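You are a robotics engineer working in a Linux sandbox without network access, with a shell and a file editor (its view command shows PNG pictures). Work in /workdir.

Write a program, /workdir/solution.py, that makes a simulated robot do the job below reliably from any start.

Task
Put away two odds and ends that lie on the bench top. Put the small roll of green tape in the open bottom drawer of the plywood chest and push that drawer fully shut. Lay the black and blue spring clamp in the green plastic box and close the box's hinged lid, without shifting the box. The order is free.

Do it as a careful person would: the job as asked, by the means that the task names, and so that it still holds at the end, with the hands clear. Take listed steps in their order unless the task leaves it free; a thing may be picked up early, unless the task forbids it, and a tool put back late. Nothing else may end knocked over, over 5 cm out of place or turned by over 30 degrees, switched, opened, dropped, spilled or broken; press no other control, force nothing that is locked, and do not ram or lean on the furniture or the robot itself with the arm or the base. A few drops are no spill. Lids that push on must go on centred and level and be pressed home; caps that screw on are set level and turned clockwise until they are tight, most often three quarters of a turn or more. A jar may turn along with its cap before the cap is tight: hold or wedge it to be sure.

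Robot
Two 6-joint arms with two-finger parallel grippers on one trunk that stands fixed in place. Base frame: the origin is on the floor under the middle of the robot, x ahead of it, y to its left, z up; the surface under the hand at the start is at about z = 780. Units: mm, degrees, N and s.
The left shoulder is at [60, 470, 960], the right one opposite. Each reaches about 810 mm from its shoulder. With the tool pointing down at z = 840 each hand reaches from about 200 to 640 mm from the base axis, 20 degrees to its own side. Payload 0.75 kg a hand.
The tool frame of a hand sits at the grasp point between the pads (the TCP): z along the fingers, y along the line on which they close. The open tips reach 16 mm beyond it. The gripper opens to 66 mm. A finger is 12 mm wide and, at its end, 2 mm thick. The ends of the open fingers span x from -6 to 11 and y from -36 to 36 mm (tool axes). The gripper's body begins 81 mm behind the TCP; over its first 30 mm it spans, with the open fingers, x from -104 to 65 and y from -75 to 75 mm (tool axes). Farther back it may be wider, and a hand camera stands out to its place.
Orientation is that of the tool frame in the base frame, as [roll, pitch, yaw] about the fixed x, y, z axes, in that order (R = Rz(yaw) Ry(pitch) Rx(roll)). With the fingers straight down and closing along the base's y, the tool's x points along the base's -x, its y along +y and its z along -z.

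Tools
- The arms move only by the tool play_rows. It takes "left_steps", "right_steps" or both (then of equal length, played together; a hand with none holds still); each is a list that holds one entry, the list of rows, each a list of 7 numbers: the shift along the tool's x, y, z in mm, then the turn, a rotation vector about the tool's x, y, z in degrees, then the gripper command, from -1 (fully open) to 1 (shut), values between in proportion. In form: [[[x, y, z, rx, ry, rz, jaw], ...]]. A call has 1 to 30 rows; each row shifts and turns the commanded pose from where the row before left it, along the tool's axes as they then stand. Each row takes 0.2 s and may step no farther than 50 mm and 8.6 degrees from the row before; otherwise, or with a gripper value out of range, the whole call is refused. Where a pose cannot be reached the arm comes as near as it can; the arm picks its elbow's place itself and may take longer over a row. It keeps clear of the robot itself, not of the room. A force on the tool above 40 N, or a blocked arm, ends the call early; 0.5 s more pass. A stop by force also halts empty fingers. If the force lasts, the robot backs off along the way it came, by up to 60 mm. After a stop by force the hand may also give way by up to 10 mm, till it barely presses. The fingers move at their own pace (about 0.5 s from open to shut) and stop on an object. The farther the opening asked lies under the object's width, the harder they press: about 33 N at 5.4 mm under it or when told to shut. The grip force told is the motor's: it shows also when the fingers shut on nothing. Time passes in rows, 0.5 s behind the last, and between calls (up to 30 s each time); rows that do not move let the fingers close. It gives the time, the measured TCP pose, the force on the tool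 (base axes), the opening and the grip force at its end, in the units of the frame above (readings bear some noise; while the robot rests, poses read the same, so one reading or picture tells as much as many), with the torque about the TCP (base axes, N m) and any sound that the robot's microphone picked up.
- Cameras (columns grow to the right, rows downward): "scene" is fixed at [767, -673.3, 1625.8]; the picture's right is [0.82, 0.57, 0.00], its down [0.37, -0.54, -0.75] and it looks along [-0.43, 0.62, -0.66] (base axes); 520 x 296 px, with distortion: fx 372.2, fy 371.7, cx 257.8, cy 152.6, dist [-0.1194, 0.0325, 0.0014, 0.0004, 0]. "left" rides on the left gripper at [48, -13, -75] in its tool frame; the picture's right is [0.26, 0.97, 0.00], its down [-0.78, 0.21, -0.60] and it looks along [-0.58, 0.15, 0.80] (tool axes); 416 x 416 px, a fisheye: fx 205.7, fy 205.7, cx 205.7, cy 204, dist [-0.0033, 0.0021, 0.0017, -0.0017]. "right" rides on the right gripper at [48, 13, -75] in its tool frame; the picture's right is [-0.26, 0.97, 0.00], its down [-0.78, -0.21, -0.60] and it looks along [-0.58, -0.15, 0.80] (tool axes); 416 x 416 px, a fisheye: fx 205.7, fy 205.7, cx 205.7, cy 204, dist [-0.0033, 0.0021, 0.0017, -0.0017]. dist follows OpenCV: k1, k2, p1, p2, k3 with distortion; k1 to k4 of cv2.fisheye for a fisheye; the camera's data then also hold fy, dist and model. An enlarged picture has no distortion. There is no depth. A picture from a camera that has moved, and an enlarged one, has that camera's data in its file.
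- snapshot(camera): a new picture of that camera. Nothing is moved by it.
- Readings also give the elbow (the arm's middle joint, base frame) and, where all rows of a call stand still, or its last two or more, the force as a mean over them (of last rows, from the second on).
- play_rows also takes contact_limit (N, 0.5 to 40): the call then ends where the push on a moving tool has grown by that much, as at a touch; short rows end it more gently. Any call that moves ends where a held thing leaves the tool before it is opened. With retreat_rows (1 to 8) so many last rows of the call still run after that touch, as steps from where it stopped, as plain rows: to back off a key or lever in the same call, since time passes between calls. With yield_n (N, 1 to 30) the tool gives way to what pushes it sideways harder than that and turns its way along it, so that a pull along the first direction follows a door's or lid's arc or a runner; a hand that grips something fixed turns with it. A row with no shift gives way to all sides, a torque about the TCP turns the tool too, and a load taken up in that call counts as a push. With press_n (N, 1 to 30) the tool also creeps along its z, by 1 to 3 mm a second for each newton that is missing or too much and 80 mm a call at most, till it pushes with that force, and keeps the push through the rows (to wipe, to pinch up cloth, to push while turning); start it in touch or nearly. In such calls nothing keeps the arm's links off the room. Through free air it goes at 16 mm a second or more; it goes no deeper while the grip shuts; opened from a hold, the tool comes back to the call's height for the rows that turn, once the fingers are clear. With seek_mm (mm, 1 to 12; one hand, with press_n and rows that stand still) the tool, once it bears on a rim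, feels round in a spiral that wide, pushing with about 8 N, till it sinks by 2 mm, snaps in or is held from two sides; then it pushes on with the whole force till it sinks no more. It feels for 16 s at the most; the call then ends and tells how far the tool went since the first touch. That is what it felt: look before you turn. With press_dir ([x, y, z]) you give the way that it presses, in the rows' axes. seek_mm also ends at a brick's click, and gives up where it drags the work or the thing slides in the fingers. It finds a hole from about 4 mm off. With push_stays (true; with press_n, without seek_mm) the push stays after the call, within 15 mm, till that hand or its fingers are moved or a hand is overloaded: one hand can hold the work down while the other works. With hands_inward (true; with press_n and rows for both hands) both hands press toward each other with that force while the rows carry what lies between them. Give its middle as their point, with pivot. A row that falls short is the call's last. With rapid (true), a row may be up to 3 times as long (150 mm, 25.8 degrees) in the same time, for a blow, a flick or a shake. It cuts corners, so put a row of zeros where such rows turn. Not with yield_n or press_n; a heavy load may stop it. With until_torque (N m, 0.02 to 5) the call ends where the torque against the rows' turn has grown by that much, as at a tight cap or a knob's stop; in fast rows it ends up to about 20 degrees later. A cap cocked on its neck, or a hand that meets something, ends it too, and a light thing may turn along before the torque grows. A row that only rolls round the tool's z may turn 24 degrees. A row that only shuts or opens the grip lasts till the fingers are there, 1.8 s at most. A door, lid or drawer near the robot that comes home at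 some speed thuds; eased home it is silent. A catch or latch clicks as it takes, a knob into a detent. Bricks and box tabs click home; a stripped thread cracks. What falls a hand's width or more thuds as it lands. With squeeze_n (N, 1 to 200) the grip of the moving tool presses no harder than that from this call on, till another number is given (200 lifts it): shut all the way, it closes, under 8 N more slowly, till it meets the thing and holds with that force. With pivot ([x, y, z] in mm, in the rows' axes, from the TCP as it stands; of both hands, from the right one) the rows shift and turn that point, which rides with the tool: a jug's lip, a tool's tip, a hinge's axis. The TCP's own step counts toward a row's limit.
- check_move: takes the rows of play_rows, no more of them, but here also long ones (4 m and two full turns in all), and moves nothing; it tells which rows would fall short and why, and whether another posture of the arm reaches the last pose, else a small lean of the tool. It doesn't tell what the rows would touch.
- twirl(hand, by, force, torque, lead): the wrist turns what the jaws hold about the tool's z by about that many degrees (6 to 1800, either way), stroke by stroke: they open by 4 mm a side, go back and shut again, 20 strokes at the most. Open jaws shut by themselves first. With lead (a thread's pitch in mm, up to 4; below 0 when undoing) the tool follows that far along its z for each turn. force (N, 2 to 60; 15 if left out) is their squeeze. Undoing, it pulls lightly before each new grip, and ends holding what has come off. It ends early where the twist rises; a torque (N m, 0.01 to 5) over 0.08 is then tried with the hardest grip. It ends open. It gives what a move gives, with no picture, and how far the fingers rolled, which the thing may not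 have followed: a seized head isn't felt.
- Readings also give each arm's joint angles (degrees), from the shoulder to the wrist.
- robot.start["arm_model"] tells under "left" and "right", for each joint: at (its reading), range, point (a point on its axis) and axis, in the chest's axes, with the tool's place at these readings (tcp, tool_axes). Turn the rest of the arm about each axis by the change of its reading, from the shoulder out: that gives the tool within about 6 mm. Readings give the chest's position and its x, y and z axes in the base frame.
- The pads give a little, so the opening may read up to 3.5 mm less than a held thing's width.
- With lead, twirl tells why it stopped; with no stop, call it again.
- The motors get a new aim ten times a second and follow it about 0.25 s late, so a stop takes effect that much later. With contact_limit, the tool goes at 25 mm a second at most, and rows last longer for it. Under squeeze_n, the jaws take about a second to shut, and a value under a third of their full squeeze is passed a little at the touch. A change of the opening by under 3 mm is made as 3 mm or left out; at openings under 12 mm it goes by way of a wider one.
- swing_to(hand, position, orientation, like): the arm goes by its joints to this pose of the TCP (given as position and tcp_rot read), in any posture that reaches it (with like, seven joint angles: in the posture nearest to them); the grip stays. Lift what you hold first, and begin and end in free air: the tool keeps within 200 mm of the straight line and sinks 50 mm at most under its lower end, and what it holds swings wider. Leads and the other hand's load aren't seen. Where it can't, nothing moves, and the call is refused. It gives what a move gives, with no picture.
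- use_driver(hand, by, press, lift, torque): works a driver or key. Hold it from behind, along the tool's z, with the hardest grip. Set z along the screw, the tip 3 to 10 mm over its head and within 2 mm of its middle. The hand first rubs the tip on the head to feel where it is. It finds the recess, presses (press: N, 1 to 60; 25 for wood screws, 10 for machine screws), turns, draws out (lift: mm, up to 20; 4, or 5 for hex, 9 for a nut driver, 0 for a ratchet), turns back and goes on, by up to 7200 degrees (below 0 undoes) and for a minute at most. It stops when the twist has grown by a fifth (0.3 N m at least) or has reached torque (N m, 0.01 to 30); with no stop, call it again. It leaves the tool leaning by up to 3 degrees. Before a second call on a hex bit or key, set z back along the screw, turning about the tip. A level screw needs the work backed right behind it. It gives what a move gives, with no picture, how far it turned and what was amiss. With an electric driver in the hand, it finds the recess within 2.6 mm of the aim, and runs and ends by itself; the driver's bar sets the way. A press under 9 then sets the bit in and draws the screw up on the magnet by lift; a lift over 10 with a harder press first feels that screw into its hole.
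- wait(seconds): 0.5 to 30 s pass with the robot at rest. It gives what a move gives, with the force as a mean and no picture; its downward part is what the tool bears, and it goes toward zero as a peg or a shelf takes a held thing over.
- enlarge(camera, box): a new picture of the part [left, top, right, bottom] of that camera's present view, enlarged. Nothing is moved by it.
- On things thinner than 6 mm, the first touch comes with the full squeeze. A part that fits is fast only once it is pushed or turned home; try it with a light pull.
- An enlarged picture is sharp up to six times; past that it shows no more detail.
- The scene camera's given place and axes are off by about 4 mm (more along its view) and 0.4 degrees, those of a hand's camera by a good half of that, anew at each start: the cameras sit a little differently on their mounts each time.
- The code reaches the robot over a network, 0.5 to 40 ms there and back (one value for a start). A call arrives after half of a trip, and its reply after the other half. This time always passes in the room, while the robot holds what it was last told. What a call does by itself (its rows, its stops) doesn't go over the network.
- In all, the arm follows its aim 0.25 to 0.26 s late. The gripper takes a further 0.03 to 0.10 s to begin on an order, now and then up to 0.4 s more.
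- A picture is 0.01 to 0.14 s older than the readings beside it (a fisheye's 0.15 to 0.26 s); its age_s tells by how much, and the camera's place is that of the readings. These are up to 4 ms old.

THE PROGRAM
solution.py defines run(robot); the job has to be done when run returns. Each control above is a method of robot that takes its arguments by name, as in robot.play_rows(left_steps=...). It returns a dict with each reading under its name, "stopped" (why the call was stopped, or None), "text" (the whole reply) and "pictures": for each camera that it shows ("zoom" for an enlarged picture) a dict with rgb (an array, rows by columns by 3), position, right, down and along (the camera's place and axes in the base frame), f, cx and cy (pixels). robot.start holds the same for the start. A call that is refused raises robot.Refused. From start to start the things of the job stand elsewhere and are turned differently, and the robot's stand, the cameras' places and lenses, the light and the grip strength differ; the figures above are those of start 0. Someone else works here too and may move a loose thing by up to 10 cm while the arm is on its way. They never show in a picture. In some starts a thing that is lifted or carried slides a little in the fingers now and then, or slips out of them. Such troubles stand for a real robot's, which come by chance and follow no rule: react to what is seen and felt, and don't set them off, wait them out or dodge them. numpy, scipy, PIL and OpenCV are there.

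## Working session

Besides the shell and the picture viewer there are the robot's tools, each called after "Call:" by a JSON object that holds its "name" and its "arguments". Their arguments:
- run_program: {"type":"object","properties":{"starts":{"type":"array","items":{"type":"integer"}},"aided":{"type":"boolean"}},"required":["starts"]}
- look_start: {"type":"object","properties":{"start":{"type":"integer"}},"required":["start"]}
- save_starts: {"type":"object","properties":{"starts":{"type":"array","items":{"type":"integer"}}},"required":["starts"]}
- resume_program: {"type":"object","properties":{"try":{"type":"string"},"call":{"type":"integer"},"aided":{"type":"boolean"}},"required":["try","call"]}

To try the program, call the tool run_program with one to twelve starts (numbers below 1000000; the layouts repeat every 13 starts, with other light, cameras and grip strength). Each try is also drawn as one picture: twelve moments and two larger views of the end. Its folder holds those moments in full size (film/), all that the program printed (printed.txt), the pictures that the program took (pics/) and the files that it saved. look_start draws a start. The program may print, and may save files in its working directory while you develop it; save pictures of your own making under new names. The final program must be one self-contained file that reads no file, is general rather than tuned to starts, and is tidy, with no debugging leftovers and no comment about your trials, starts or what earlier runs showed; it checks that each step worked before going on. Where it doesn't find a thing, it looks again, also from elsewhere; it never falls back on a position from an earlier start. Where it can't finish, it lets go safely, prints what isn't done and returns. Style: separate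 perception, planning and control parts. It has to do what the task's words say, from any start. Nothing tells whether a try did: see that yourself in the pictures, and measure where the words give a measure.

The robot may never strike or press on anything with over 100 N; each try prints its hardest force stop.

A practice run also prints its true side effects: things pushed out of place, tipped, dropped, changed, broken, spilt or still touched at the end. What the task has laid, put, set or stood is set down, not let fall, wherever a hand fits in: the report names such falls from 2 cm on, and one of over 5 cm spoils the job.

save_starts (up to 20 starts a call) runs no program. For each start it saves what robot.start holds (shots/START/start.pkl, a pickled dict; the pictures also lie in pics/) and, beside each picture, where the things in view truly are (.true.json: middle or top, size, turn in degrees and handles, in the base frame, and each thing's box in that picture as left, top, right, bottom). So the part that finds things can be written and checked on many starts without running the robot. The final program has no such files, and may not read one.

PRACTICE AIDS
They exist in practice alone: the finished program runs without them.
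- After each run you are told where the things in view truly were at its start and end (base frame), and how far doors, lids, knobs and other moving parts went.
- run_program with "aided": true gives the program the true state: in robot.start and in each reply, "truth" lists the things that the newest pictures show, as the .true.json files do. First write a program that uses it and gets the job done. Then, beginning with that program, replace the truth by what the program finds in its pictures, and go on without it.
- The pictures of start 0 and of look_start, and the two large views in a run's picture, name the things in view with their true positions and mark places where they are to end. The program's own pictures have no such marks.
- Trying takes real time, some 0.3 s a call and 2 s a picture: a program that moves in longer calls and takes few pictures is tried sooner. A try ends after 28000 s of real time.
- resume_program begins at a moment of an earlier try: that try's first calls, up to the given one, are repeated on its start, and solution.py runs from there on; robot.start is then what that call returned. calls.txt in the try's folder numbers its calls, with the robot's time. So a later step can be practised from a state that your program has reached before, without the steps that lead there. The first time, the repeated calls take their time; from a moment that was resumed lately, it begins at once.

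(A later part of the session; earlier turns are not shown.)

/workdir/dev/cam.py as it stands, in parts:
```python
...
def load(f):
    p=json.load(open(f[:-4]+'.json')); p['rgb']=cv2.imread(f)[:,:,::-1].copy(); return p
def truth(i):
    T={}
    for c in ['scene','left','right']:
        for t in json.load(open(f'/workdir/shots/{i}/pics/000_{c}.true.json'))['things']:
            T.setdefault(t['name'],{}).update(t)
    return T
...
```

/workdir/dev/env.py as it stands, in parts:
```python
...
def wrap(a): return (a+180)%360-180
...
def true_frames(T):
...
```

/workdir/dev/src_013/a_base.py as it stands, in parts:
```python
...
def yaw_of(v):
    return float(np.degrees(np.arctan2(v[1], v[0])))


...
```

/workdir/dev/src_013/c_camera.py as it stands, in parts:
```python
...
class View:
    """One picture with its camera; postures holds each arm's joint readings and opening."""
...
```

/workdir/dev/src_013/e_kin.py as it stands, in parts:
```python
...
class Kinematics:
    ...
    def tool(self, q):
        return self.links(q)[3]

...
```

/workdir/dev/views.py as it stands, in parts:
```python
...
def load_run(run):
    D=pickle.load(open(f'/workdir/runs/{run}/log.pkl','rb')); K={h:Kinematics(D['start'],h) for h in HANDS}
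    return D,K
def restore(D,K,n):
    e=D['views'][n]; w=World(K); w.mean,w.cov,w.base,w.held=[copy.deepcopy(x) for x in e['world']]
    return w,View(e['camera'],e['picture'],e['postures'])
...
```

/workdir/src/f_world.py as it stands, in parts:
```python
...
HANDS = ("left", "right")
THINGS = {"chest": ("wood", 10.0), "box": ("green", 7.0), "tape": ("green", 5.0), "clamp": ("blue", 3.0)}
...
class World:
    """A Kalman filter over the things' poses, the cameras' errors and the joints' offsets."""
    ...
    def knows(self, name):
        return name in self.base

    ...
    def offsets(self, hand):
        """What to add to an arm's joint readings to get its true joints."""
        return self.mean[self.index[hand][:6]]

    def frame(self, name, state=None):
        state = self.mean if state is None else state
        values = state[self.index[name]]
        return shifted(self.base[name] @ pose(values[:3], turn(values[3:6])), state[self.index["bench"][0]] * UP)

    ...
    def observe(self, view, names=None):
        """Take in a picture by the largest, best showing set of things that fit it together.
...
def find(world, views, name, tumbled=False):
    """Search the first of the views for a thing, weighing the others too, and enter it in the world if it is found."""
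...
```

```bash
cd /workdir && cat src/j_job.py; cat dev/z_dev.py
```

```text
# --------------------------------------------------------------------------
# The job
# --------------------------------------------------------------------------

CHORES = (("tape", "chest"), ("clamp", "box"))
UNDONE = {"tape": "the tape isn't in the drawer", "chest": "the drawer isn't shut",
          "clamp": "the clamp isn't in the box", "box": "the box's lid isn't closed"}
PRESS_FORCES = (2, 4, 6, 8, 10, 12, 14, 17, 20, 23, 26, 29, 32, 35)


def grid_on(frame, xs, ys, z):
    return apply(frame, list(itertools.product(xs, ys, [z])))


class Worker:
    """Looking about and getting about, with both arms."""

    def __init__(self, robot):
        self.rig = Rig(robot)
        self.world = World({hand: Kinematics(robot.start, hand) for hand in HANDS})
        self.planner = Planner(self.world)
        self.arms = {hand: Arm(self.rig, self.world, hand) for hand in HANDS}
        self.fresh = None  # a holder that has just been located
        self.first_views = [self._view(camera, robot.start["pictures"][camera]) for camera in ("scene", *HANDS)]

    def _view(self, camera, picture):
        return View(camera, picture, {hand: (arm.read, arm.width) for hand, arm in self.arms.items()})

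    def view(self, camera):
        return self._view(camera, self.rig.call("snapshot", camera=camera)["pictures"][camera])

    def zoom(self, place, size):
        """An enlarged view from the scene camera of about that size round a place, if it is in view."""
        scene = self.first_views[0]
        middle, half = scene.project(place), size / 2 * scene.focal[0] / np.linalg.norm(place - scene.eye)
        box = np.clip([middle - half, middle + half], 0, scene.size).astype(int)
        if np.min(box[1] - box[0]) > half:
            return self._view("scene", self.rig.call("enlarge", camera="scene", box=box.ravel().tolist())["pictures"]["zoom"])
        return None

    def look_at(self, targets, distance=260.0, last_eye=None):
        """Bring a hand's camera to bear on the targets and take a picture."""
        plan = self.choose(lambda hand: self.planner.viewpoint(hand, targets, self.arms[hand].joints, distance, last_eye))
        if plan.margin < 0:
            return None
        if plan.hand not in self.world.held:
            self.arms[plan.hand].opening = FULL_OPENING
        self.travel(plan.hand, plan.poses)
        return self.view(plan.hand)

    def look_into_drawer(self):
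        opening = self.world.joint("chest")
        drawer = drawer_frame(self.world.frame("chest"), opening)
        return self.look_at(grid_on(drawer, np.linspace(80, opening - 50, 3), (-70, 0, 70), DRAWER_FLOOR + 5), 330)

    def landmarks(self, name):
        """Points that a camera should see to make out a thing."""
        frame, joint = self.world.frame(name), self.world.joint(name)
        if name == "box":
            return np.vstack([grid_on(frame, (-112, 112), (-76, 76), 50), grid_on(lid_frame(frame, joint), (-112, 112), [-150], 12)])
        if name == "chest":
            return np.vstack([grid_on(drawer_frame(frame, joint), [-3], (-135, 0, 135), z) for z in (40, DRAWER_TOP + 3)])
        return grid_on(frame, (-25, 25), (-25, 25), 20) if name == "tape" else grid_on(frame, (-75, 60), (-35, 35), 25)

    def sighted(self, view, name, earlier=()):
        """Take in a view; tells whether the thing shows, where it was or elsewhere."""
        if view is None:
            return False
        if self.world.observe(view).get(name, 0.0) >= GOOD_SUPPORT or find(self.world, [view, *earlier], name, tumbled=True):
            return True
        return name == "tape" and self.world.knows("chest") and tape_in_drawer(self.world, view)

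    def search_views(self, name):
        """Ever more views in which a thing may show: first of where it was, then of the whole bench."""
        places = [np.array([380.0, y, self.world.bench]) for y in (0, 280, -280)]
        if self.world.knows(name):
            places.sort(key=lambda place: np.linalg.norm(place - self.world.frame(name)[:3, 3]))
            yield self.look_at(self.landmarks(name))
        yield self.view("scene")
        for place in places:
            yield self.zoom(place, 420)
        if name == "tape" and self.world.knows("chest") and self.world.joint("chest") > 150:
            yield self.look_into_drawer()
        for place in places:
            yield self.look_at(grid_on(pose(place), (-110, 0, 110), (-150, 0, 150), 25), 340)

    def locate(self, name):
        """Look about till the thing shows; what shows only from afar or at a slant is checked from another side."""
        views = []
        for view in filter(None, self.search_views(name)):
            if self.sighted(view, name, views[:1]):
                self.fresh = name if name in FLOORS else None
                if name in FLOORS or self.in_drawer(name) or (view.camera != "scene" and self.world.lies_flat(name)):
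                    return
                second = self.look_at(self.landmarks(name), last_eye=view.eye)
                if second is None or self.sighted(second, name, [view]):
                    return
            views.append(view)
        if name not in FLOORS:
            self.world.forget(name)
        raise Setback(f"the {name} can't be seen")

    def in_drawer(self, name):
        return self.world.knows("chest") and self.world.contains("chest", name)

    def confirm(self, view, name, planned):
        """The motion of a thing from the frame that a plan took for it; a large one calls for a new plan.

        Little of a holder shows from close by, so one that has just been located needn't show again."""
        fresh, self.fresh = self.fresh, None
        if not self.sighted(view, name) and name != fresh:
            raise Setback(f"the {name} isn't where it was", name)
        now = self.world.frame(name)
        if name == "tape":
            now = pose(now[:3, 3], Rotation.align_vectors([now[:3, 2]], [planned[:3, 2]])[0].as_matrix() @ planned[:3, :3])
        motion = now @ inverse(planned)
        if np.linalg.norm((now - planned)[:3, 3]) > 22 or np.linalg.norm(turn_vector(motion[:3, :3])) > 7:
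            raise Setback(f"the {name} has been moved", None if self.world.lies_flat(name) else name)
        return motion

    def survey(self):
        for view in self.first_views:
            self.world.observe(view)
            for name in THINGS:
                if not self.world.knows(name):
                    find(self.world, [view], name)

    def is_parked(self, hand):
        return np.abs(self.arms[hand].joints - PARKED)[:3].max() < 12

    def choose(self, plan_for):
        """The better of the hands' plans; while a hand holds something, it alone moves."""
        return max(map(plan_for, self.world.held or HANDS), key=lambda plan: plan.merit - 3 * self.is_parked(plan.hand))

    def mover(self, hand):
        return self.planner.mover(hand, max(self.arms[hand].opening, self.arms[hand].width))

    def go(self, hand, joints):
        arm = self.arms[hand]
        path, lack = self.mover(hand).route(arm.joints, joints)
        if lack > 22:
            raise Setback(f"the {hand} arm has no free way")
        arm.follow(path[1:], 0.75 * BRISK if hand in self.world.held else BRISK)

    def park(self, hand):
        if not self.is_parked(hand):
            self.go(hand, PARKED)

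    def travel(self, hand, tool):
        self.park("right" if hand == "left" else "left")
        self.go(hand, self.world.kinematics[hand].joints(tool))

    def withdraw(self, hand):
        """Climb out of whatever tight place the hand is in."""
        arm, mover = self.arms[hand], self.mover(hand)
        if mover.clearance(arm.joints) < 15:
            in_drawer = self.world.knows("chest") and self.world.within("chest", arm.tool[:3, 3])
            height = max(arm.tool[2, 3] + 50, in_drawer * (self.world.bench + DRAWER_TOP + 55))
            arm.slide(mover.way_up(arm.tool, height)[1:], GENTLE)


class Job(Worker):
    """The two chores: a thing goes into its holder, which is then shut."""

    def __init__(self, robot):
        super().__init__(robot)
        self.drawer_floor = None
        self.grip = None  # the grip that the fingers were last shut in
        self.done = set()

    def check_hold(self, hand, widths=(4, 62)):
        """Note it, and raise a setback, if the hand has lost what it held."""
        name, grasp = self.world.held[hand]
        if not widths[0] < self.arms[hand].width < widths[1]:
            del self.world.held[hand]
            self.world.put(name, self.world.lying(name, self.arms[hand].tool @ inverse(grasp)))
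            raise Setback(f"the {name} isn't in the hand", name)

    def take(self, grip, plan):
        arm, name, tools, planned = self.arms[plan.hand], grip.name, plan.poses[:2], self.world.frame(grip.name)
        arm.opening = grip.approach
        self.travel(plan.hand, tools[0])
        for share, rest in ((0.48, 12.0), (0.0, 8.0)):
            motion = self.confirm(self.view(plan.hand), name, planned)
            tools, planned = motion @ tools, motion @ planned
            way = (tools[0] - tools[1])[:3, 3]
            arm.slide([shifted(tools[1], (share + 0.35) * way), shifted(tools[1], share * way)], GENTLE)
            arm.settle(shifted(tools[1], share * way), 2.5, rest)
        self.grip, self.world.held[plan.hand] = grip, (name, plan.poses[2] @ inverse(tools[1]) @ arm.tool)
        self.world.forget(name)
        arm.set_opening(0.0)
        self.check_hold(plan.hand, grip.widths)
        arm.slide(tools[:1], CALM)
        self.check_hold(plan.hand)

    def release(self, hand):
        name, grasp = self.world.held.pop(hand)
        self.world.put(name, self.world.lying(name, self.arms[hand].tool @ inverse(grasp)))
        self.arms[hand].set_opening(self.grip.release)
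        self.grip = None

    def set_down(self, hand, goal):
        """Set the held thing down in the goal; tells whether it fits there as it sits in the hand."""
        arm, name = self.arms[hand], self.grip.name
        self.world.observe_held(self.view(hand))
        plan = self.planner.transfer(hand, self.grip, goal)
        if plan.margin < 1:
            return False
        grasp, rest = plan.poses[2:]
        planned = self.world.frame(goal.holder) if goal.holder else None
        way = self.planner.mover(hand, self.grip.release).way_up(rest @ grasp, goal.clear_height)
        self.travel(hand, way[-1])
        self.check_hold(hand)
        view = self.view(hand)
        self.world.observe_held(view)
        if np.abs(apply(inverse(grasp), OUTLINES[name]) - apply(inverse(self.world.held[hand][1]), OUTLINES[name])).max() > 6:
            raise Setback(f"the {name} has slid in the fingers")
        if goal.holder:
            way = self.confirm(view, goal.holder, planned) @ way
        arm.settle(way[-1], 4.0, 40.0)
        arm.slide(way[-2:0:-1], GENTLE)
        self.check_hold(hand)
        arm.settle(way[1], 3.0)
        arm.slide(way[:1], GENTLE)
        self.check_hold(hand)
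        self.release(hand)
        arm.slide(way[1:], GENTLE)
        if goal.holder == "chest" or not self.sighted(self.view(hand), name):
            self.locate(name)
        return True

    def goal_in(self, holder):
        if holder == "box":
            return InBox(self.world)
        if self.drawer_floor is None:
            view = self.look_into_drawer()
            if not self.sighted(view, "chest"):
                raise Setback("the inside of the drawer can't be seen", "chest")
            opening = self.world.joint("chest")
            floor = shifted(drawer_frame(self.world.frame("chest"), opening), DRAWER_FLOOR * UP)
            bounds = (DRAWER_INNER_FRONT, opening), (-DRAWER_INNER_HALF, DRAWER_INNER_HALF)
            self.drawer_floor = FloorMap(self.world, view, floor, *bounds, odd_on_wood)
        return InDrawer(self.world, self.drawer_floor)

    def map_bench(self):
        top = pose(self.world.bench * UP)
        view = self.look_at(grid_on(top, (280, 400), (-130, 0, 130), 5), 360) or self.view("scene")
        self.world.observe(view)
        return FloorMap(self.world, view, top, *RELAY_AREA, odd_on_bench)

    def plan_leg(self, name, goal):
        """A grip, a plan and a goal: the holder or, if that is too tight from where the thing lies, a place on the bench."""
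        def plan(grip, to, taking=True):
            return self.choose(lambda hand: self.planner.transfer(hand, grip, to, taking))

        direct = plan(GRIPS[name][0], goal)
        if direct.margin >= 5:
            return GRIPS[name][0], direct, goal
        floor_map, taker = self.map_bench(), plan(GRIPS[name][0], goal, taking=False)
        bench, legs = OnBench(self.world, name, taker.hand, floor_map), []
        for grip in GRIPS[name]:
            direct, relay = plan(grip, goal), plan(grip, bench)
            legs += [(direct.margin, (grip, direct, goal)), (min(relay.margin, taker.margin) - 3, (grip, relay, bench))]
            if max(direct.margin, legs[-1][0]) >= 3:
                break
        return max(legs, key=lambda leg: leg[0])[1]

    def carry(self, name, holder):
        """One leg of a thing's way into its holder."""
        goal = self.goal_in(holder)
        if not self.world.held:
            grip, plan, goal = self.plan_leg(name, goal)
            if plan.margin < 1:
                raise Setback(f"the {name} is out of reach", name)
            self.take(grip, plan)
        hand, = self.world.held
        if not self.set_down(hand, goal):
            self.put_back(hand)

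    def put_back(self, hand):
        if not self.set_down(hand, OnBench(self.world, self.grip.name, hand, self.map_bench())):
            raise Setback("there's no room to set things down")

    def stowed(self, name, holder):
        if not self.world.knows(name) or not self.world.contains(holder, name):
            return False
        corners = apply(inverse(self.world.frame(holder)) @ self.world.frame(name), OUTLINES[name])
        return np.all(np.abs(corners) < (103, 67, 56)) if holder == "box" else corners[:, 2].max() < DRAWER_TOP - 20

    def shut_drawer(self):
        plan = self.choose(self.planner.drawer_push)
        if plan.margin < 1:
            raise Setback("the drawer's front is out of reach", "chest")
        arm, tools, inward = self.arms[plan.hand], plan.poses, self.world.frame("chest")[:3, 0]
        arm.opening = 0.0
        self.travel(plan.hand, tools[0])
        arm.settle(tools[0], 5.0, 40.0)
        try:
            arm.slide([*(tool for tool in tools[1:] if (tools[-1] - tool)[:3, 3] @ inward > 20),
                       shifted(tools[-1], -12 * inward)], CALM, touching=True)
            touched = arm.feel(inward, np.clip(32 - np.linalg.norm(arm.force), 8, 20))
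            if not touched or arm.miss(tools[-1]) @ inward > 3:
                arm.feel(inward, 40)
        finally:
            self.world.set_joint("chest", max(arm.miss(tools[-1]) @ inward, 0), 5)
            arm.slide([shifted(arm.tool, -45 * inward)], CALM)
        self.sighted(self.look_at(self.landmarks("chest"), 300), "chest")
        if self.world.joint("chest") > 5:
            raise Setback("the drawer hasn't gone home", "chest")

    def tip_lid(self):
        plan = self.choose(self.planner.lid_push)
        if plan.margin < 1:
            raise Setback("the lid is out of reach", "box")
        arm, tools, planned = self.arms[plan.hand], plan.poses, self.world.frame("box")
        arm.opening = 0.0
        self.travel(plan.hand, shifted(tools[0], 50 * UP))
        tools = self.confirm(self.view(plan.hand), "box", planned) @ tools
        arm.slide(tools[:1], CALM)
        arm.slide([*tools[1:], shifted(tools[-1], 25 * UP)], GENTLE)
        self.world.set_joint("box", 3, 4)

    def press_lid(self):
        plan = self.choose(lambda hand: self.planner.lid_press(hand, self.arms[hand].joints))
        if plan.margin < 1:
            raise Setback("the lid is out of reach", "box")
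        arm, (above, on), planned = self.arms[plan.hand], plan.poses, self.world.frame("box")
        arm.opening = 0.0
        self.travel(plan.hand, above)
        on = self.confirm(self.view(plan.hand), "box", planned) @ on
        if self.world.joint("box") > LID_DOWN:
            raise Setback("the lid hasn't come down", "box")
        arm.slide([shifted(on, 18 * UP)], GENTLE)
        arm.settle(shifted(on, 18 * UP), 3.0)
        arm.slide([shifted(on, 10 * UP)], 3.0, touching=True)
        arm.press_down(PRESS_FORCES, lambda: self.rig.heard("click"))
        arm.slide([shifted(arm.tool, 40 * UP)], GENTLE)

    def shut_lid(self):
        if self.world.joint("box") > LID_DOWN:
            self.rig.sounds.clear()
            self.tip_lid()
        if not self.rig.heard("click"):
            self.press_lid()
        if not self.rig.heard("click"):
            raise Setback("the lid hasn't clicked shut", "box")

    def recover(self, doubt):
        """After a setback: open a hand that has lost its hold, get clear and look again."""
        for hand in list(self.world.held):
            try:
                self.check_hold(hand)
            except Setback as loss:
                doubt = loss.doubt
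        for hand, arm in self.arms.items():
            if self.grip and not self.world.held and arm.opening == 0:
                arm.set_opening(min(max(arm.width + 12, self.grip.release), FULL_OPENING))
            self.withdraw(hand)
        self.grip = self.grip if self.world.held else None
        if doubt:
            self.locate(doubt)

    def advance(self, name, holder):
        """Do the next step of a chore."""
        for needed in (*FLOORS, name):
            if not (self.world.knows(needed) or needed in self.done or (needed == name and self.world.held)):
                self.locate(needed)
        if self.stowed(name, holder):
            self.done.add(name)
            self.world.forget(name)
        if name in self.done:
            (self.shut_drawer if holder == "chest" else self.shut_lid)()
            self.done.add(holder)
        else:
            self.carry(name, holder)

    def persist(self, step, finished, tries):
        """Repeat a step, recovering from setbacks, till it is finished; gives the last setback."""
        setback, pending = None, False
        for _ in range(tries):
            if finished() and not pending:
                break
            try:
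                if pending:
                    self.recover(setback.doubt)
                pending = False
                if not finished():
                    step()
            except Setback as error:
                setback, pending = error, True
        return setback

    def let_go(self):
        """Leave nothing in the hands: on a bare place if there is one, else lowered till it touches."""
        self.persist(lambda: self.put_back(*self.world.held), lambda: not self.world.held, 3)
        for hand in list(self.world.held):
            for _ in range(12):
                if self.arms[hand].feel(-UP, 8):
                    break
            self.release(hand)

    def stand_clear(self):
        for hand in HANDS:
            self.withdraw(hand)
            self.park(hand)

    def do(self):
        self.survey()
        setbacks = {}
        for name, holder in 2 * CHORES:
            setbacks[name] = self.persist(lambda: self.advance(name, holder), lambda: holder in self.done, 9)
            self.let_go()
        self.persist(self.stand_clear, lambda: all(map(self.is_parked, HANDS)), 3)
        for name, holder in CHORES:
            if holder not in self.done:
                undone = " and ".join(UNDONE[part] for part in (name, holder) if part not in self.done)
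                print(f"Not done: {undone} ({setbacks[name] or 'too many tries'}).")


def run(robot):
    Job(robot).do()


# ---- development logging (not part of the final program)
import pickle, traceback, time as _time
_LOG = open("log.txt", "w"); _DATA = dict(calls=[], views=[])
np.set_printoptions(precision=1, suppress=True, linewidth=220)
_JOB = [None]
def _log(*a):
    t = _JOB[0].rig.readings.get("time") if _JOB[0] else 0
    print(f"[{len(_DATA['calls'])} {t:.0f}s]", *a, file=_LOG, flush=True)
def _truth_frames(T):
    T = {t["name"]: t for t in T}; out = {}
    if 'green box' in T and 'top' in T['green box']: b = T['green box']; out['box'] = level_pose(*b['top'][:2], 780, b['yaw'])
    if 'spare insulating tape' in T: t = T['spare insulating tape']; out['tape'] = level_pose(*t['centre'][:2], t['centre'][2] - 9, 0)
    if 'spring clamp' in T: c = T['spring clamp']; out['clamp'] = level_pose(*c['centre'][:2], c['centre'][2] - 12, c.get('yaw', 0)) @ pose((8, -22.5, 0))
    return out
def _state(w):
    s = ""
    for n in w.base:
        F = w.frame(n); s += f" {n[:2]}({F[0,3]:.0f},{F[1,3]:.0f},{F[2,3]:.0f}" + (f",{yaw_of(F[:3,0]):.0f}d" if n != "tape" else "") + (f",j{w.joint(n):.1f}" if n in FLOORS else f",t{np.degrees(np.arccos(min(1,F[2,2]))):.0f}" * bool(F[2,2] < .9999)) + ")"
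    return s
def _wrap(cls, name, after=None, before=None):
    f = getattr(cls, name)
    def g(self, *a, **k):
        if before: before(self, *a, **k)
        r = f(self, *a, **k)
        if after: after(self, r, *a, **k)
        return r
    setattr(cls, name, g)
def _call_after(rig, r, tool, **k):
    keep = {a: b for a, b in r.items() if a != "pictures"}
    arms = {h: (a.aim.copy(), a.goal.copy(), a.slack.copy()) for h, a in _JOB[0].arms.items()} if _JOB[0] else {}
    _DATA["calls"].append((tool, k, keep, arms))
    snd = re.findall(r"heard: .*", r["text"])
    if r.get("stopped") or snd: _log("  !!", (r.get("stopped") or "")[:110], snd)
_wrap(Rig, "call", _call_after)
def _view_after(job, v, camera, picture):
    v.number = len(_DATA["views"]); w = job.world
    _DATA["views"].append(dict(camera=camera, picture=picture, postures=v.postures, world=(w.mean.copy(), w.cov.copy(), dict(w.base), dict(w.held)), truth=job.rig.readings.get("truth"), call=len(_DATA["calls"])))
_wrap(Job, "_view", _view_after)
def _obs_after(w, r, view, names=None):
    if _JOB[0] and w is _JOB[0].world: _log(f" obs v{view.number} {view.camera}", {k[:2]: round(float(x), 2) for k, x in r.items()}, _state(w))
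_wrap(World, "observe", _obs_after)
_old = {}
def _held_after(w, r, view):
    d = inverse(_old["g"]) @ w.held[view.camera][1]; d = inverse(inverse(_old["g"])) @ inverse(w.held[view.camera][1])
    _log(f" held v{view.number}", r, d[:3, 3], turn_vector(d[:3, :3]))
_wrap(World, "observe_held", _held_after, lambda w, view: _old.update(g=w.held[view.camera][1]))
_find = find
def find(w, views, name, **k):
    r = _find(w, views, name, **k); _log(f" find v{views[0].number}+{len(views)-1}", name, r, _state(w)); return r
def _plan_after(tag):
    def f(p, r, *a, **k):
        T = r.poses if r.poses.ndim == 2 else r.poses[3] @ r.poses[2] if tag == "transfer" else r.poses[-1]
        if r.margin > -12: _log(f" plan {tag} {r.hand} margin {r.margin:.0f} merit {r.merit:.0f} at", T[:3, 3].round(), f"tilt {np.degrees(np.arccos(-T[2,2])):.0f}", (type(a[2]).__name__, GRIPS[a[1].name].index(a[1]), a[3:]) if tag == "transfer" else "", k or "")
    return f
for _n in ("transfer", "drawer_push", "lid_push", "lid_press", "viewpoint"): _wrap(Planner, _n, _plan_after(_n))
_wrap(Mover, "route", lambda m, r, a, b: (len(r[0]) > 2 or r[1] > 2) and _log(f" route vias {len(r[0]) - 2} lack {r[1]:.0f}"))
_follow = Arm.follow
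def _follow_logged(arm, waypoints, pace, touching=False, **k):
    try: return _follow(arm, waypoints, pace, touching, **k)
    finally:
        T = arm.kinematics.tool(np.asarray(waypoints)[-1])
        _log(f"  {arm.name[0]} to", T[:3, 3].round(), "miss", arm.miss(T), "F", arm.force.round(), f"w{arm.width:.1f} d{arm.kinematics.stretch(arm.kinematics.tool(arm.read)):.0f}", "T" if touching else "")
Arm.follow = _follow_logged
_pd = Arm.press_down
def _pd_logged(a, forces, done):
    def d(): _log("  press at", apply(a.tool, TIP), "F", a.force); return done()
    _pd(a, forces, d)
Arm.press_down = _pd_logged
_wrap(Arm, "feel", lambda a, r, d, l: _log("  feel", round(l), r, "at", a.tool[:3, 3], "F", a.force))
_wrap(Arm, "set_opening", lambda a, r, o: _log("  opening", o, "->", a.width))
for _n in ("take", "set_down", "shut_drawer", "shut_lid", "locate", "withdraw", "survey", "recover", "tip_lid", "press_lid"):
    if hasattr(Job, _n): _wrap(Job, _n, None, (lambda n: lambda j, *a, **k: _log(n.upper(), *[x for x in a if isinstance(x, str)]))(_n))
_wrap(Job, "__init__", lambda j, r, robot: _JOB.__setitem__(0, j))
_sb = Setback.__init__
def _sb_init(self, *a): _sb(self, *a); _log("SETBACK", a[0][:100]); _DATA.setdefault("setbacks", []).append(a[0][:60])
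Setback.__init__ = _sb_init
_run = run
def run(robot):
    _DATA["start"] = {k: v for k, v in robot.start.items() if k != "pictures"}; t = _time.process_time()
    try: _run(robot)
    except Exception: _log(traceback.format_exc()); print("EXC", traceback.format_exc()[-300:])
    w = _JOB[0].world
    _log("END cpu", round(_time.process_time() - t), "offsets", w.offsets("left"), w.offsets("right"), "bench", round(w.bench, 1))
    if _DATA.get("setbacks"): print(_DATA["setbacks"])
    pickle.dump(_DATA, open("log.pkl", "wb"))
```

```bash
cd /workdir/dev && ls && cat t13.py t14.py t15.py t16.py views.py offs.py
```

```text
build.sh
cal.pkl
cal.py
cal2.py
cal3.py
cam.py
e1.py
ed.py
env.py
fm.pkl
fm.py
fm2.py
fm3.pkl
fm3.py
g1.py
lag.py
lag2.py
lag3.py
lag4.py
list.py
m_left0.png
m_left1.png
m_right0.png
m_right1.png
m_scene0.png
m_scene1.png
many.py
mock.py
mont.py
offs.py
p2.py
p3.py
p4.py
p5.py
p6.py
p7.py
plib.py
src_010
src_013
sup.py
t.png
t1.py
t10.py
t11.py
t12.py
t13.py
t14.py
t15.py
t16.py
t18.png
t2.png
t2.py
t25.png
t3.py
t4.py
t5.py
t6.py
t7.py
t8.py
t9.py
tile.py
v1.py
v2.py
v3.py
views.py
z_dev.py
from views import *
def st(w): return ' '.join(f"{n[:2]}{w.frame(n)[:3,3].round()}" for n in w.base)
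def r(s): return {k[:2]:round(float(x),2) for k,x in s.items()}
D,K=load_run('014_start38'); w,v=restore(D,K,16)
print(r(w.observe(v)),w.offsets('right')); print(find(w,[v],'clamp',tumbled=True),st(w),w.offsets('right'))
for n in (17,18,24,25,28,29,30):
    w2,v=restore(D,K,n); w.held=w2.held
    if n==24: w.forget('clamp')
    print(n,r(w.observe(v)),st(w),w.mean[w.index['right']])
print('recalibrate from the corrupted state')
for n in (17,24,25,28,29,30):
    w,v=restore(D,K,n); nm='chest' if n==17 else 'box'; q=v.postures['right'][0]; a=K['right'].tool(q+w.offsets('right'))
    print(n,w.recalibrate(v,nm),(K['right'].tool(q+w.offsets('right'))-a)[:3,3],r(w.observe(v)),w.mean[w.index['right']])
from views import *
def r(s): return {k[:2]:round(float(x),2) for k,x in s.items()}
D,K=load_run('014_start38'); w0,_=restore(D,K,16); w0.forget('clamp'); i=w0.index['right']
def fresh(k=1):
    w=w0.copy(); w.mean[i]=0; w.cov[i,:]=0; w.cov[:,i]=0; w.cov[i,i]=np.square(ERROR_SPREADS['right'])*k; return w
for n in (2,16,17,24,25,29,30):
    for seed in range(2):
        w=fresh(); w.random=np.random.default_rng(seed); w2,v=restore(D,K,n); w.held=w2.held
        if n==2: w.set_joint('chest',260,1)
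        print(n,r(w.observe(v)),w.mean[i][:9])
for order in ((30,29,17,16,25,24,2),):
    w=fresh()
    for n in order:
        w2,v=restore(D,K,n); w.held=w2.held; w.set_joint('chest',260*(n==2),1); print('seq',n,r(w.observe(v)),w.mean[i][:9],w.frame('box')[:3,3])
from views import *
import glob
# first working view of each hand: how far was the tool (relative to the box) from what the end-of-run estimate says
rows=[]
for r in sorted(glob.glob('/workdir/runs/01[234]_*')):
    r=r.split('/')[-1]; D,K=load_run(r); N=len(D['views']); we,_=restore(D,K,N-1); w3,_=restore(D,K,3)
    for h in HANDS:
        ns=[n for n in range(3,N) if D['views'][n]['camera']==h]
        if len(ns)<3: continue
        wl,_=restore(D,K,min(ns[-1]+1,N-1))
        q=D['views'][ns[0]]['postures'][h][0]; w0,_=restore(D,K,ns[0]); q2=D['views'][ns[1]]['postures'][h][0]; w1,_=restore(D,K,ns[1])
        def rel(w,q,o=None): return K[h].tool(q+(w.offsets(h) if o is None else o))[:3,3]-w.frame('box')[:3,3]
        i=w3.index[h][:6]; d=wl.offsets(h)-w3.offsets(h); m=np.sqrt(d@np.linalg.solve(w3.cov[np.ix_(i,i)]+np.diag(JOINT_DRIFT)**2*len(ns),d)/6)
        rows.append((h,r,np.linalg.norm(rel(w0,q)-rel(wl,q)),np.linalg.norm(rel(w0,q,np.zeros(6))-rel(wl,q)),np.linalg.norm(rel(w1,q2)-rel(wl,q2)),m))
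for h in HANDS:
    a=np.array([x[2:] for x in rows if x[0]==h]); nm=[x[1] for x in rows if x[0]==h]
    print(h,len(a)); 
    for k,t in enumerate(('first view err','with zero offsets','second view err','mahalanobis')): print('  ',t,np.percentile(a[:,k],[25,50,75,90,100]),[nm[j] for j in np.argsort(-a[:,k])[:3]])
from views import *
import glob
O={h:[] for h in HANDS}; T=[]; S=[]; B=[]
for r in sorted(glob.glob('/workdir/runs/01[0234]_*')):
    r=r.split('/')[-1]
    if r in('014_start38','010_start10'): continue
    try: D,K=load_run(r)
    except Exception: continue
    N=len(D['views']); w,_=restore(D,K,N-1); tf=true_frames(truth(int(r[9:])%13)); H=[]; z=[]; R=[]
    def obs(s):
        o=[]
        for n in('box','chest'): F=w.frame(n,s); o+=[F[0,3]-tf[n][0][0,3],F[1,3]-tf[n][0][1,3],wrap(yaw_of(F[:3,0])-yaw_of(tf[n][0][:3,0]))]
        return np.array(o+[s[w.index['bench'][0]]])
    z=obs(w.mean); B.append(z); H=np.stack([(obs(w.mean+.01*e)-z)/.01 for e in np.eye(len(w.mean))],1); G=w.cov@H.T@np.linalg.inv(H@w.cov@H.T+np.diag([1,1,.4,1.5,1.5,.3,.5])**2); m=w.mean-G@z
    for h in HANDS:
        ns=[n for n in range(3,N) if D['views'][n]['camera']==h]
        if len(ns)<3: continue
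        o=m[w.index[h]]; O[h].append(o)
        for n in ns:
            q=D['views'][n]['postures'][h][0]; a,b=K[h].tool([q,q+o[:6]]); T.append([*(b-a)[:3,3],np.linalg.norm(turn_vector(a[:3,:3].T@b[:3,:3]))])
np.set_printoptions(precision=2)
for h in HANDS: a=np.array(O[h]); print(h,len(a),'mean',a.mean(0),'\n   sd',a.std(0))
a=np.vstack([O['left'],O['right']]); print(np.corrcoef(a[:,:6].T))
T=np.array(T); print('tcp err mean',T.mean(0),'sd',T.std(0),'norm pct',np.percentile(np.linalg.norm(T[:,:3],axis=1),[50,90,99]))
print('final estimate - truth: mean',np.mean(B,0),'sd',np.std(B,0))
from env import *
# usage: views.py run scale ncols view numbers...   (overlay of the world as it stood after that view)
def load_run(run):
    D=pickle.load(open(f'/workdir/runs/{run}/log.pkl','rb')); K={h:Kinematics(D['start'],h) for h in HANDS}
    return D,K
def restore(D,K,n):
    e=D['views'][n]; w=World(K); w.mean,w.cov,w.base,w.held=[copy.deepcopy(x) for x in e['world']]
    return w,View(e['camera'],e['picture'],e['postures'])
if __name__=='__main__':
    D,K=load_run(sys.argv[1]); ims=[]; sc=float(sys.argv[2])
    for n in (map(int,sys.argv[4:]) if sys.argv[4:] else range(3,len(D['views']))):
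        w,v=restore(D,K,n)
        if w.held and v.camera in w.held:
            w.observe_held(v); nm,g=w.held.pop(v.camera); w.put(nm,K[v.camera].tool(v.postures[v.camera][0]+w.offsets(v.camera))@inverse(g),spread=np.zeros(7))
        w.observe(v)
        k=sc*416/max(v.size); im=draw(w,v,k); cv2.putText(im,str(n),(4,18),0,.6,(0,255,255),2); ims.append(im)
    tile(ims,int(sys.argv[3]))
from views import *
D,K=load_run(sys.argv[1])
for n in range(3,len(D['views'])):
    w,v=restore(D,K,n); i=w.index[sys.argv[2]]
    if D['views'][n-1]['camera']==sys.argv[2]: print('after',n-1,w.mean[i],'sd',np.sqrt(np.diag(w.cov)[i[:6]]))
```

```bash
cd /workdir/dev && export OMP_NUM_THREADS=1 && cat env.py && cat > t17.py <<'EOF'
from views import *
import glob
# truth-conditioned final offsets of each run, saved for the prior study
out={}
for r in sorted(glob.glob('/workdir/runs/01[0234]_*')):
    r=r.split('/')[-1]
    if r in('014_start38','010_start10'): continue
    try: D,K=load_run(r)
    except Exception: continue
    N=len(D['views']); w,_=restore(D,K,N-1); tf=true_frames(truth(int(r[9:])%13))
    def obs(s):
        o=[]
        for n in('box','chest'): F=w.frame(n,s); o+=[F[0,3]-tf[n][0][0,3],F[1,3]-tf[n][0][1,3],wrap(yaw_of(F[:3,0])-yaw_of(tf[n][0][:3,0]))]
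        return np.array(o+[s[w.index['bench'][0]]])
    z=obs(w.mean); H=np.stack([(obs(w.mean+.01*e)-z)/.01 for e in np.eye(len(w.mean))],1); G=w.cov@H.T@np.linalg.inv(H@w.cov@H.T+np.diag([1,1,.4,1.5,1.5,.3,.5])**2); m=w.mean-G@z; C=w.cov-G@H@w.cov
    for h in HANDS:
        ns=[n for n in range(3,N) if D['views'][n]['camera']==h]
        if len(ns)<3: continue
        i=w.index[h]; out[r,h]=dict(o=m[i],C=C[np.ix_(i,i)],qs=np.array([D['views'][n]['postures'][h][0] for n in ns]),ns=ns,q0=D['views'][0]['postures'][h][0])
pickle.dump((out,K),open('offs.pkl','wb'))
np.set_printoptions(precision=2)
A=np.array([e['o'] for e in out.values()]); print(len(A)); print(np.sqrt(np.mean([np.diag(e['C']) for e in out.values()],0)))
print(A.std(0)); 
for h in HANDS:
  for k,e in out.items():
    if k[1]==h:
      a,b=K[h].tool([e['q0'],e['q0']+e['o'][:6]]); P=np.array([0,10,80,0,90,0.]); c,d=K[h].tool([P,P+e['o'][:6]])
      print(k,e['o'][:6],'start err',(b-a)[:3,3].round(),'work err',(d-c)[:3,3].round())
EOF
python t17.py | cut -c1-170 | head -70
```

```text
import sys, glob, pickle, json, time
sys.path.insert(0,'/workdir/dev')
for _f in sorted(glob.glob('/workdir/src/*.py')): exec(compile(open(_f).read(),_f,'exec'))
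from cam import truth, start
np.set_printoptions(precision=1,suppress=True,linewidth=200)
def rpose(st,h): return pose(st[h+'_position'],Rotation.from_euler('xyz',st[h+'_tcp_rot'],degrees=True).as_matrix())
def wrap(a): return (a+180)%360-180
def mkview(cam,pic,st,K): return View(cam,pic,{h:(K[h].joints(rpose(st,h)),st[h+'_grip_width']) for h in HANDS})
def true_frames(T):
    out={}
    if 'odds and ends drawer' in T:
        d=T['odds and ends drawer']; now=d.get('now',260); x,y=(d['centre'][0]+now-260,d['centre'][1]) if 'centre' in d else (d['top'][0]+7,d['top'][1])
        out['chest']=(level_pose(x+95.2,y,780,0),now)
    if 'green box' in T and 'plastic box lid' in T: b=T['green box']; out['box']=(level_pose(*b['top'][:2],780,b['yaw']),T['plastic box lid']['now'])
    if 'spare insulating tape' in T: t=T['spare insulating tape']; out['tape']=(level_pose(*t['centre'][:2],t['centre'][2]-9,0),0)
    if 'spring clamp' in T: c=T['spring clamp']; out['clamp']=(level_pose(*c['centre'][:2],c['centre'][2]-12,c['yaw'])@pose((8,-22.5,0)),0)
    return out
def errs(w,TF):
    s=''
    for n,(F,j) in TF.items():
        if not w.knows(n): s+=f' {n}:NONE'; continue
        G=w.frame(n); d=G[:3,3]-F[:3,3]; s+=f' {n}:{d[0]:.0f},{d[1]:.0f}'
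        if n!='tape': s+=f',{wrap(yaw_of(G[:3,0])-yaw_of(F[:3,0])):.1f}d'
        if n in('box','chest'): s+=f',j{w.joint(n)-j:.0f}'
    return s
def draw(w,view,sc=1):
    im=cv2.resize(view.rgb[:,:,::-1].astype(np.uint8),None,fx=sc,fy=sc,interpolation=cv2.INTER_CUBIC)
    for n,E in w.edges(view,list(w.base)).items():
        E.search(3)
        for p,o,f,nz in zip(E.pixels,E.offsets,E.found,E.noise):
            cv2.circle(im,tuple(int(round(a)) for a in (p+.5)*sc-.5),1 if sc>1 else 0,(0,0,255) if f and abs(o)<1.8*nz else (0,255,255),-1)
    return im
def tile(ims,n,out='/workdir/dev/t.png'):
    H=max(i.shape[0] for i in ims); W=max(i.shape[1] for i in ims)
    ims=[cv2.copyMakeBorder(i,0,H-i.shape[0],0,W-i.shape[1],0) for i in ims]
    while len(ims)%n: ims.append(np.zeros_like(ims[0]))
    cv2.imwrite(out,np.vstack([np.hstack(ims[k:k+n]) for k in range(0,len(ims),n)]))
55
[0.14 0.25 0.36 0.19 0.28 0.3  0.69 0.69 0.9  0.13 0.13 0.2 ]
[0.58 0.59 0.79 1.57 1.44 2.25 1.82 1.41 1.98 0.2  0.17 0.02]
('010_start1', 'left') [ 0.15  0.55 -0.69  0.13  1.32 -0.21] start err [-0.  2. -0.] work err [-1.  2. -0.]
('010_start11', 'left') [ 1.13  0.85 -1.23 -1.31  4.26 -0.46] start err [-2. 11.  0.] work err [-9.  3.  1.]
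('010_start12', 'left') [ 0.18  0.54 -0.42  0.41  2.08  5.2 ] start err [-0.  5. -1.] work err [-5.  3. -2.]
('010_start2', 'left') [-0.7   0.74 -0.99  1.52  0.81 -2.27] start err [2. 0. 1.] work err [ 2.  0. -0.]
('010_start3', 'left') [ 0.13 -0.37  0.52 -1.4  -0.41 -3.96] start err [-1. -4. -1.] work err [-1. -4. -0.]
('010_start5', 'left') [-0.59  1.54 -1.53  2.41  2.23  0.05] start err [ 3.  2. -3.] work err [-0.  4. -3.]
('010_start6', 'left') [-0.43  0.31 -0.67  0.25 -0.31  1.04] start err [-0. -4.  1.] work err [ 4. -2.  1.]
('010_start7', 'left') [ 0.08  0.18 -0.14 -0.31 -0.39 -1.11] start err [ 1. -2. -1.] work err [ 2. -1. -1.]
('010_start8', 'left') [-0.7   0.35 -0.26  1.83 -0.45 -1.58] start err [ 3.  3. -0.] work err [ 3.  1. -1.]
('010_start9', 'left') [ 1.69  0.08 -0.6  -4.34  1.04  0.38] start err [-4. -1.  3.] work err [-1. -3.  3.]
('012_start10', 'left') [-0.37  0.51 -0.77  1.1   0.28  2.77] start err [ 3. -1.  1.] work err [2. 1. 0.]
('012_start4', 'left') [ 0.49 -0.21  0.08 -1.69 -0.1  -2.01] start err [-2. -1.  1.] work err [-0. -2.  1.]
('012_start7', 'left') [ 0.13 -0.1   0.38 -0.68 -0.95 -1.05] start err [ 0. -3. -1.] work err [ 2. -1. -1.]
('012_start9', 'left') [ 1.78  0.05 -0.42 -4.38  0.8   0.57] start err [-4. -1.  2.] work err [-1. -3.  2.]
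('013_start13', 'left') [ 0.23  0.13 -0.21  0.01  0.5   1.62] start err [ 1.  2. -0.] work err [-1.  2.  0.]
('013_start14', 'left') [ 0.18  0.87 -0.8  -0.05  1.24 -0.17] start err [ 1.  1. -2.] work err [-0.  1. -2.]
('013_start15', 'left') [-0.68  0.72 -0.68  1.84  0.62 -2.2 ] start err [ 3.  0. -1.] work err [ 1.  2. -1.]
('013_start16', 'left') [ 0.08  0.02  0.34 -1.94 -0.37 -4.08] start err [ 1. -6. -2.] work err [ 0. -6. -2.]
('013_start17', 'left') [ 0.45  0.14 -0.59 -1.87  0.37 -1.67] start err [-2. -2.  2.] work err [ 1. -3.  2.]
('013_start18', 'left') [-0.55  0.49 -0.77  2.65  2.45  0.22] start err [0. 7. 0.] work err [-5.  5.  1.]
('013_start19', 'left') [-0.3   0.16  0.07  0.16 -1.09  1.08] start err [ 1. -5. -1.] work err [ 4. -2. -1.]
('013_start20', 'left') [ 0.13  0.6   0.18 -0.76 -0.11 -1.6 ] start err [ 0. -3. -5.] work err [ 1. -2. -5.]
('013_start21', 'left') [-0.35  1.2  -1.38  1.72 -0.48 -1.37] start err [8. 4. 2.] work err [ 8.  3. -1.]
('013_start22', 'left') [ 1.6   0.18 -0.61 -4.    1.19  0.66] start err [-4. -1.  2.] work err [-2. -2.  2.]
('013_start23', 'left') [-0.41  0.07 -0.39  0.95 -0.23  2.8 ] start err [ 2. -1.  2.] work err [2. 0. 2.]
('013_start25', 'left') [ 0.19  0.25 -0.47  0.6   2.1   5.31] start err [-0.  7.  1.] work err [-5.  3.  1.]
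('014_start24', 'left') [ 1.08  0.76 -1.33 -1.42  4.1  -0.83] start err [-2. 10.  1.] work err [-9.  3.  2.]
('014_start26', 'left') [-0.11  0.03  0.21  0.22  0.63  1.37] start err [-2.  2. -1.] work err [-3. -0. -1.]
('014_start27', 'left') [ 0.2   0.44 -0.38  0.66  1.5  -0.71] start err [ 1.  5. -1.] work err [-3.  4. -1.]
('014_start28', 'left') [-0.33  1.12 -1.12  1.37  0.84 -2.06] start err [ 4.  0. -0.] work err [ 3.  2. -2.]
('014_start29', 'left') [-0.03 -0.51  0.72 -1.66 -0.8  -3.96] start err [-0. -6. -1.] work err [-1. -6. -0.]
('014_start30', 'left') [ 0.6   0.03 -0.28 -1.9   0.09 -2.  ] start err [-2. -2.  1.] work err [ 1. -2.  1.]
('014_start31', 'left') [-0.66  1.68 -1.94  2.36  2.45  0.11] start err [ 2.  2. -2.] work err [ 1.  4. -2.]
('014_start32', 'left') [-0.29  0.75 -0.02  0.63 -0.78  0.79] start err [ 3. -5. -5.] work err [ 4.  0. -5.]
('014_start33', 'left') [-0.09  0.32 -0.34 -0.48 -0.47 -1.3 ] start err [-0. -4. -1.] work err [ 3. -2. -0.]
('014_start34', 'left') [-0.61 -0.12  0.25  1.44 -1.49 -1.31] start err [ 4.  2. -1.] work err [ 4.  1. -0.]
('014_start36', 'left') [-0.26 -0.04 -0.2   0.97 -0.37  2.55] start err [2. 0. 1.] work err [2. 2. 1.]
('010_start12', 'right') [ 0.65 -0.81  1.08  0.47 -2.01  1.86] start err [-4.  6.  1.] work err [2. 6. 0.]
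('010_start3', 'right') [ 0.06 -0.4   0.56 -0.46  0.9   2.32] start err [-3. -5. -0.] work err [-6. -1. -0.]
('010_start5', 'right') [ 0.02 -0.57  0.63  1.14 -1.4  -1.97] start err [-2.  4.  1.] work err [2. 4. 1.]
('010_start7', 'right') [-0.49 -0.84  1.56  1.66 -1.48  1.26] start err [-1.  1. -1.] work err [-2.  2. -2.]
('010_start8', 'right') [ 0.07 -0.62  0.91  0.38 -1.95  3.61] start err [ 1.  3. -1.] work err [ 3.  2. -0.]
('012_start7', 'right') [-0.95  0.09  0.47  1.58 -0.75  1.22] start err [ 3.  1. -3.] work err [ 1. -1. -3.]
('013_start16', 'right') [-0.06 -0.2   0.41 -0.06  0.84  2.23] start err [-3. -3. -1.] work err [-5. -1. -1.]
('013_start18', 'right') [ 0.08 -0.54  1.05  1.21 -1.58 -1.95] start err [ 2.  4. -3.] work err [ 1.  5. -2.]
('013_start20', 'right') [-0.57 -0.4   0.88  1.49 -1.11  1.52] start err [ 1.  3. -3.] work err [ 0.  1. -2.]
('013_start21', 'right') [ 0.06 -0.11  0.73  0.16 -1.74  3.46] start err [ 2.  4. -3.] work err [ 3.  1. -3.]
('013_start25', 'right') [ 0.26 -0.29  0.62  0.82 -2.27  1.3 ] start err [ 6.  4. -2.] work err [ 5.  5. -1.]
('014_start26', 'right') [ 0.28 -0.64  0.27  1.02 -0.33  4.7 ] start err [-2.  5.  1.] work err [-1.  6.  3.]
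('014_start27', 'right') [-0.55  0.03  0.02  1.6   0.99  2.84] start err [-3.  3. -0.] work err [-3.  2. -0.]
('014_start29', 'right') [-0.05 -0.48  0.8  -0.34  0.8   2.51] start err [-3. -5. -1.] work err [-6. -2. -1.]
('014_start31', 'right') [-0.15 -0.42  1.05  1.5  -1.63 -2.08] start err [-1.  5. -1.] work err [ 1.  4. -2.]
('014_start32', 'right') [-0.45 -0.67  1.22  1.   -0.76  0.81] start err [-2.  1. -3.] work err [-3.  0. -2.]
('014_start33', 'right') [-0.42 -0.86  1.    1.5  -0.99  1.79] start err [-2.  0.  2.] work err [-1.  2.  1.]
('014_start34', 'right') [-0.   -0.79  1.19  0.39 -2.    3.8 ] start err [ 1.  3. -1.] work err [ 2.  1. -0.]
```

```bash
cd /workdir/dev && export OMP_NUM_THREADS=1 && cat > t18.py <<'EOF'
from views import *
from multiprocessing import Pool
out,K=pickle.load(open('offs.pkl','rb'))
np.set_printoptions(precision=2)
def prior(kin,S,sig,P=np.array([0,10,80,0,90,0.])):
    tips=kin.tool(P+np.vstack([np.zeros(6),.01*np.eye(6)]))[:,:3,3]; sl=(tips[1:]-tips[0])/.01
    return np.linalg.inv(np.diag(1/np.square(S))+sl@sl.T/sig**2)
A=np.array([e['o'][:6] for e in out.values()])
opts={'old':((1.4,1.4,1.8,2.6,2.6,2.2),1e4),'s5':((1.2,1.2,1.5,2.4,2.2,2.8),5),'s7':((1.2,1.2,1.5,2.4,2.2,2.8),7),'s4':((1.2,1.2,1.5,2.4,2.2,2.8),4)}
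for k,(S,sig) in opts.items():
    C=prior(K['left'],S,sig); m=np.einsum('ni,ij,nj->n',A,np.linalg.inv(C),A); print(k,np.sqrt(np.diag(C)),'mahal',np.percentile(m,[50,90,100]),'nll',np.mean(m)/2+np.linalg.slogdet(C)[1]/2)
runs=sorted({r for r,h in out})
def job(r):
    D,K=load_run(r); tf=true_frames(truth(int(r[9:])%13)); rows=[]
    views=[View(e['camera'],e['picture'],e['postures']) for e in D['views'][:3]]
    for k in ('old','s5'):
        w=World(K)
        for h in HANDS: i=w.index[h][:6]; w.cov[np.ix_(i,i)]=prior(K[h],*opts[k])
        for v in views:
            w.observe(v)
            for n in THINGS:
                if not w.knows(n): find(w,[v],n)
        for h in HANDS:
            if (r,h) in out and w.knows('box'):
                e=out[r,h]; q=e['qs'][0]; true=K[h].tool(q+e['o'][:6])[:3,3]-tf['box'][0][:3,3]; est=K[h].tool(q+w.offsets(h))[:3,3]-w.frame('box')[:3,3]
                rows.append((k,h,r,np.linalg.norm(est-true),np.linalg.norm(w.frame('box')[:3,3]-tf['box'][0][:3,3]),len(w.base)))
    return rows
rows=sum(Pool(2).map(job,runs),[])
for k in ('old','s5'):
    for h in HANDS:
        a=np.array([x[3:] for x in rows if x[:2]==(k,h)]); print(k,h,len(a),'rel err',np.percentile(a[:,0],[25,50,75,90,100]),'box err',np.percentile(a[:,1],[50,90,100]),'things',a[:,2].mean())
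EOF
time python t18.py
```

```text
old [1.4 1.4 1.8 2.6 2.6 2.2] mahal [1.89 4.51 6.65] nll 5.1103994130446395
s5 [0.9  0.8  1.03 1.84 1.5  2.8 ] mahal [ 2.47  6.17 10.12] nll 2.447339004892888
s7 [0.94 0.88 1.1  1.92 1.65 2.8 ] mahal [2.23 5.54 8.18] nll 2.9913648503884183
s4 [0.88 0.77 1.   1.8  1.42 2.8 ] mahal [ 2.83  6.84 12.36] nll 2.1408991780996818
old left 37 rel err [ 5.41  8.14 11.48 14.8  22.18] box err [ 6.33 10.65 20.09] things 4.0
old right 18 rel err [ 9.03 10.68 13.39 18.43 20.95] box err [ 5.81  9.19 12.03] things 4.0
s5 left 37 rel err [ 5.22  7.05 10.13 12.5  14.9 ] box err [ 5.05  8.94 15.65] things 4.0
s5 right 18 rel err [ 6.59  9.69 10.83 13.17 13.71] box err [4.39 7.86 9.49] things 4.0
real	1m17.411s
user	2m18.390s
sys	0m3.111s
```

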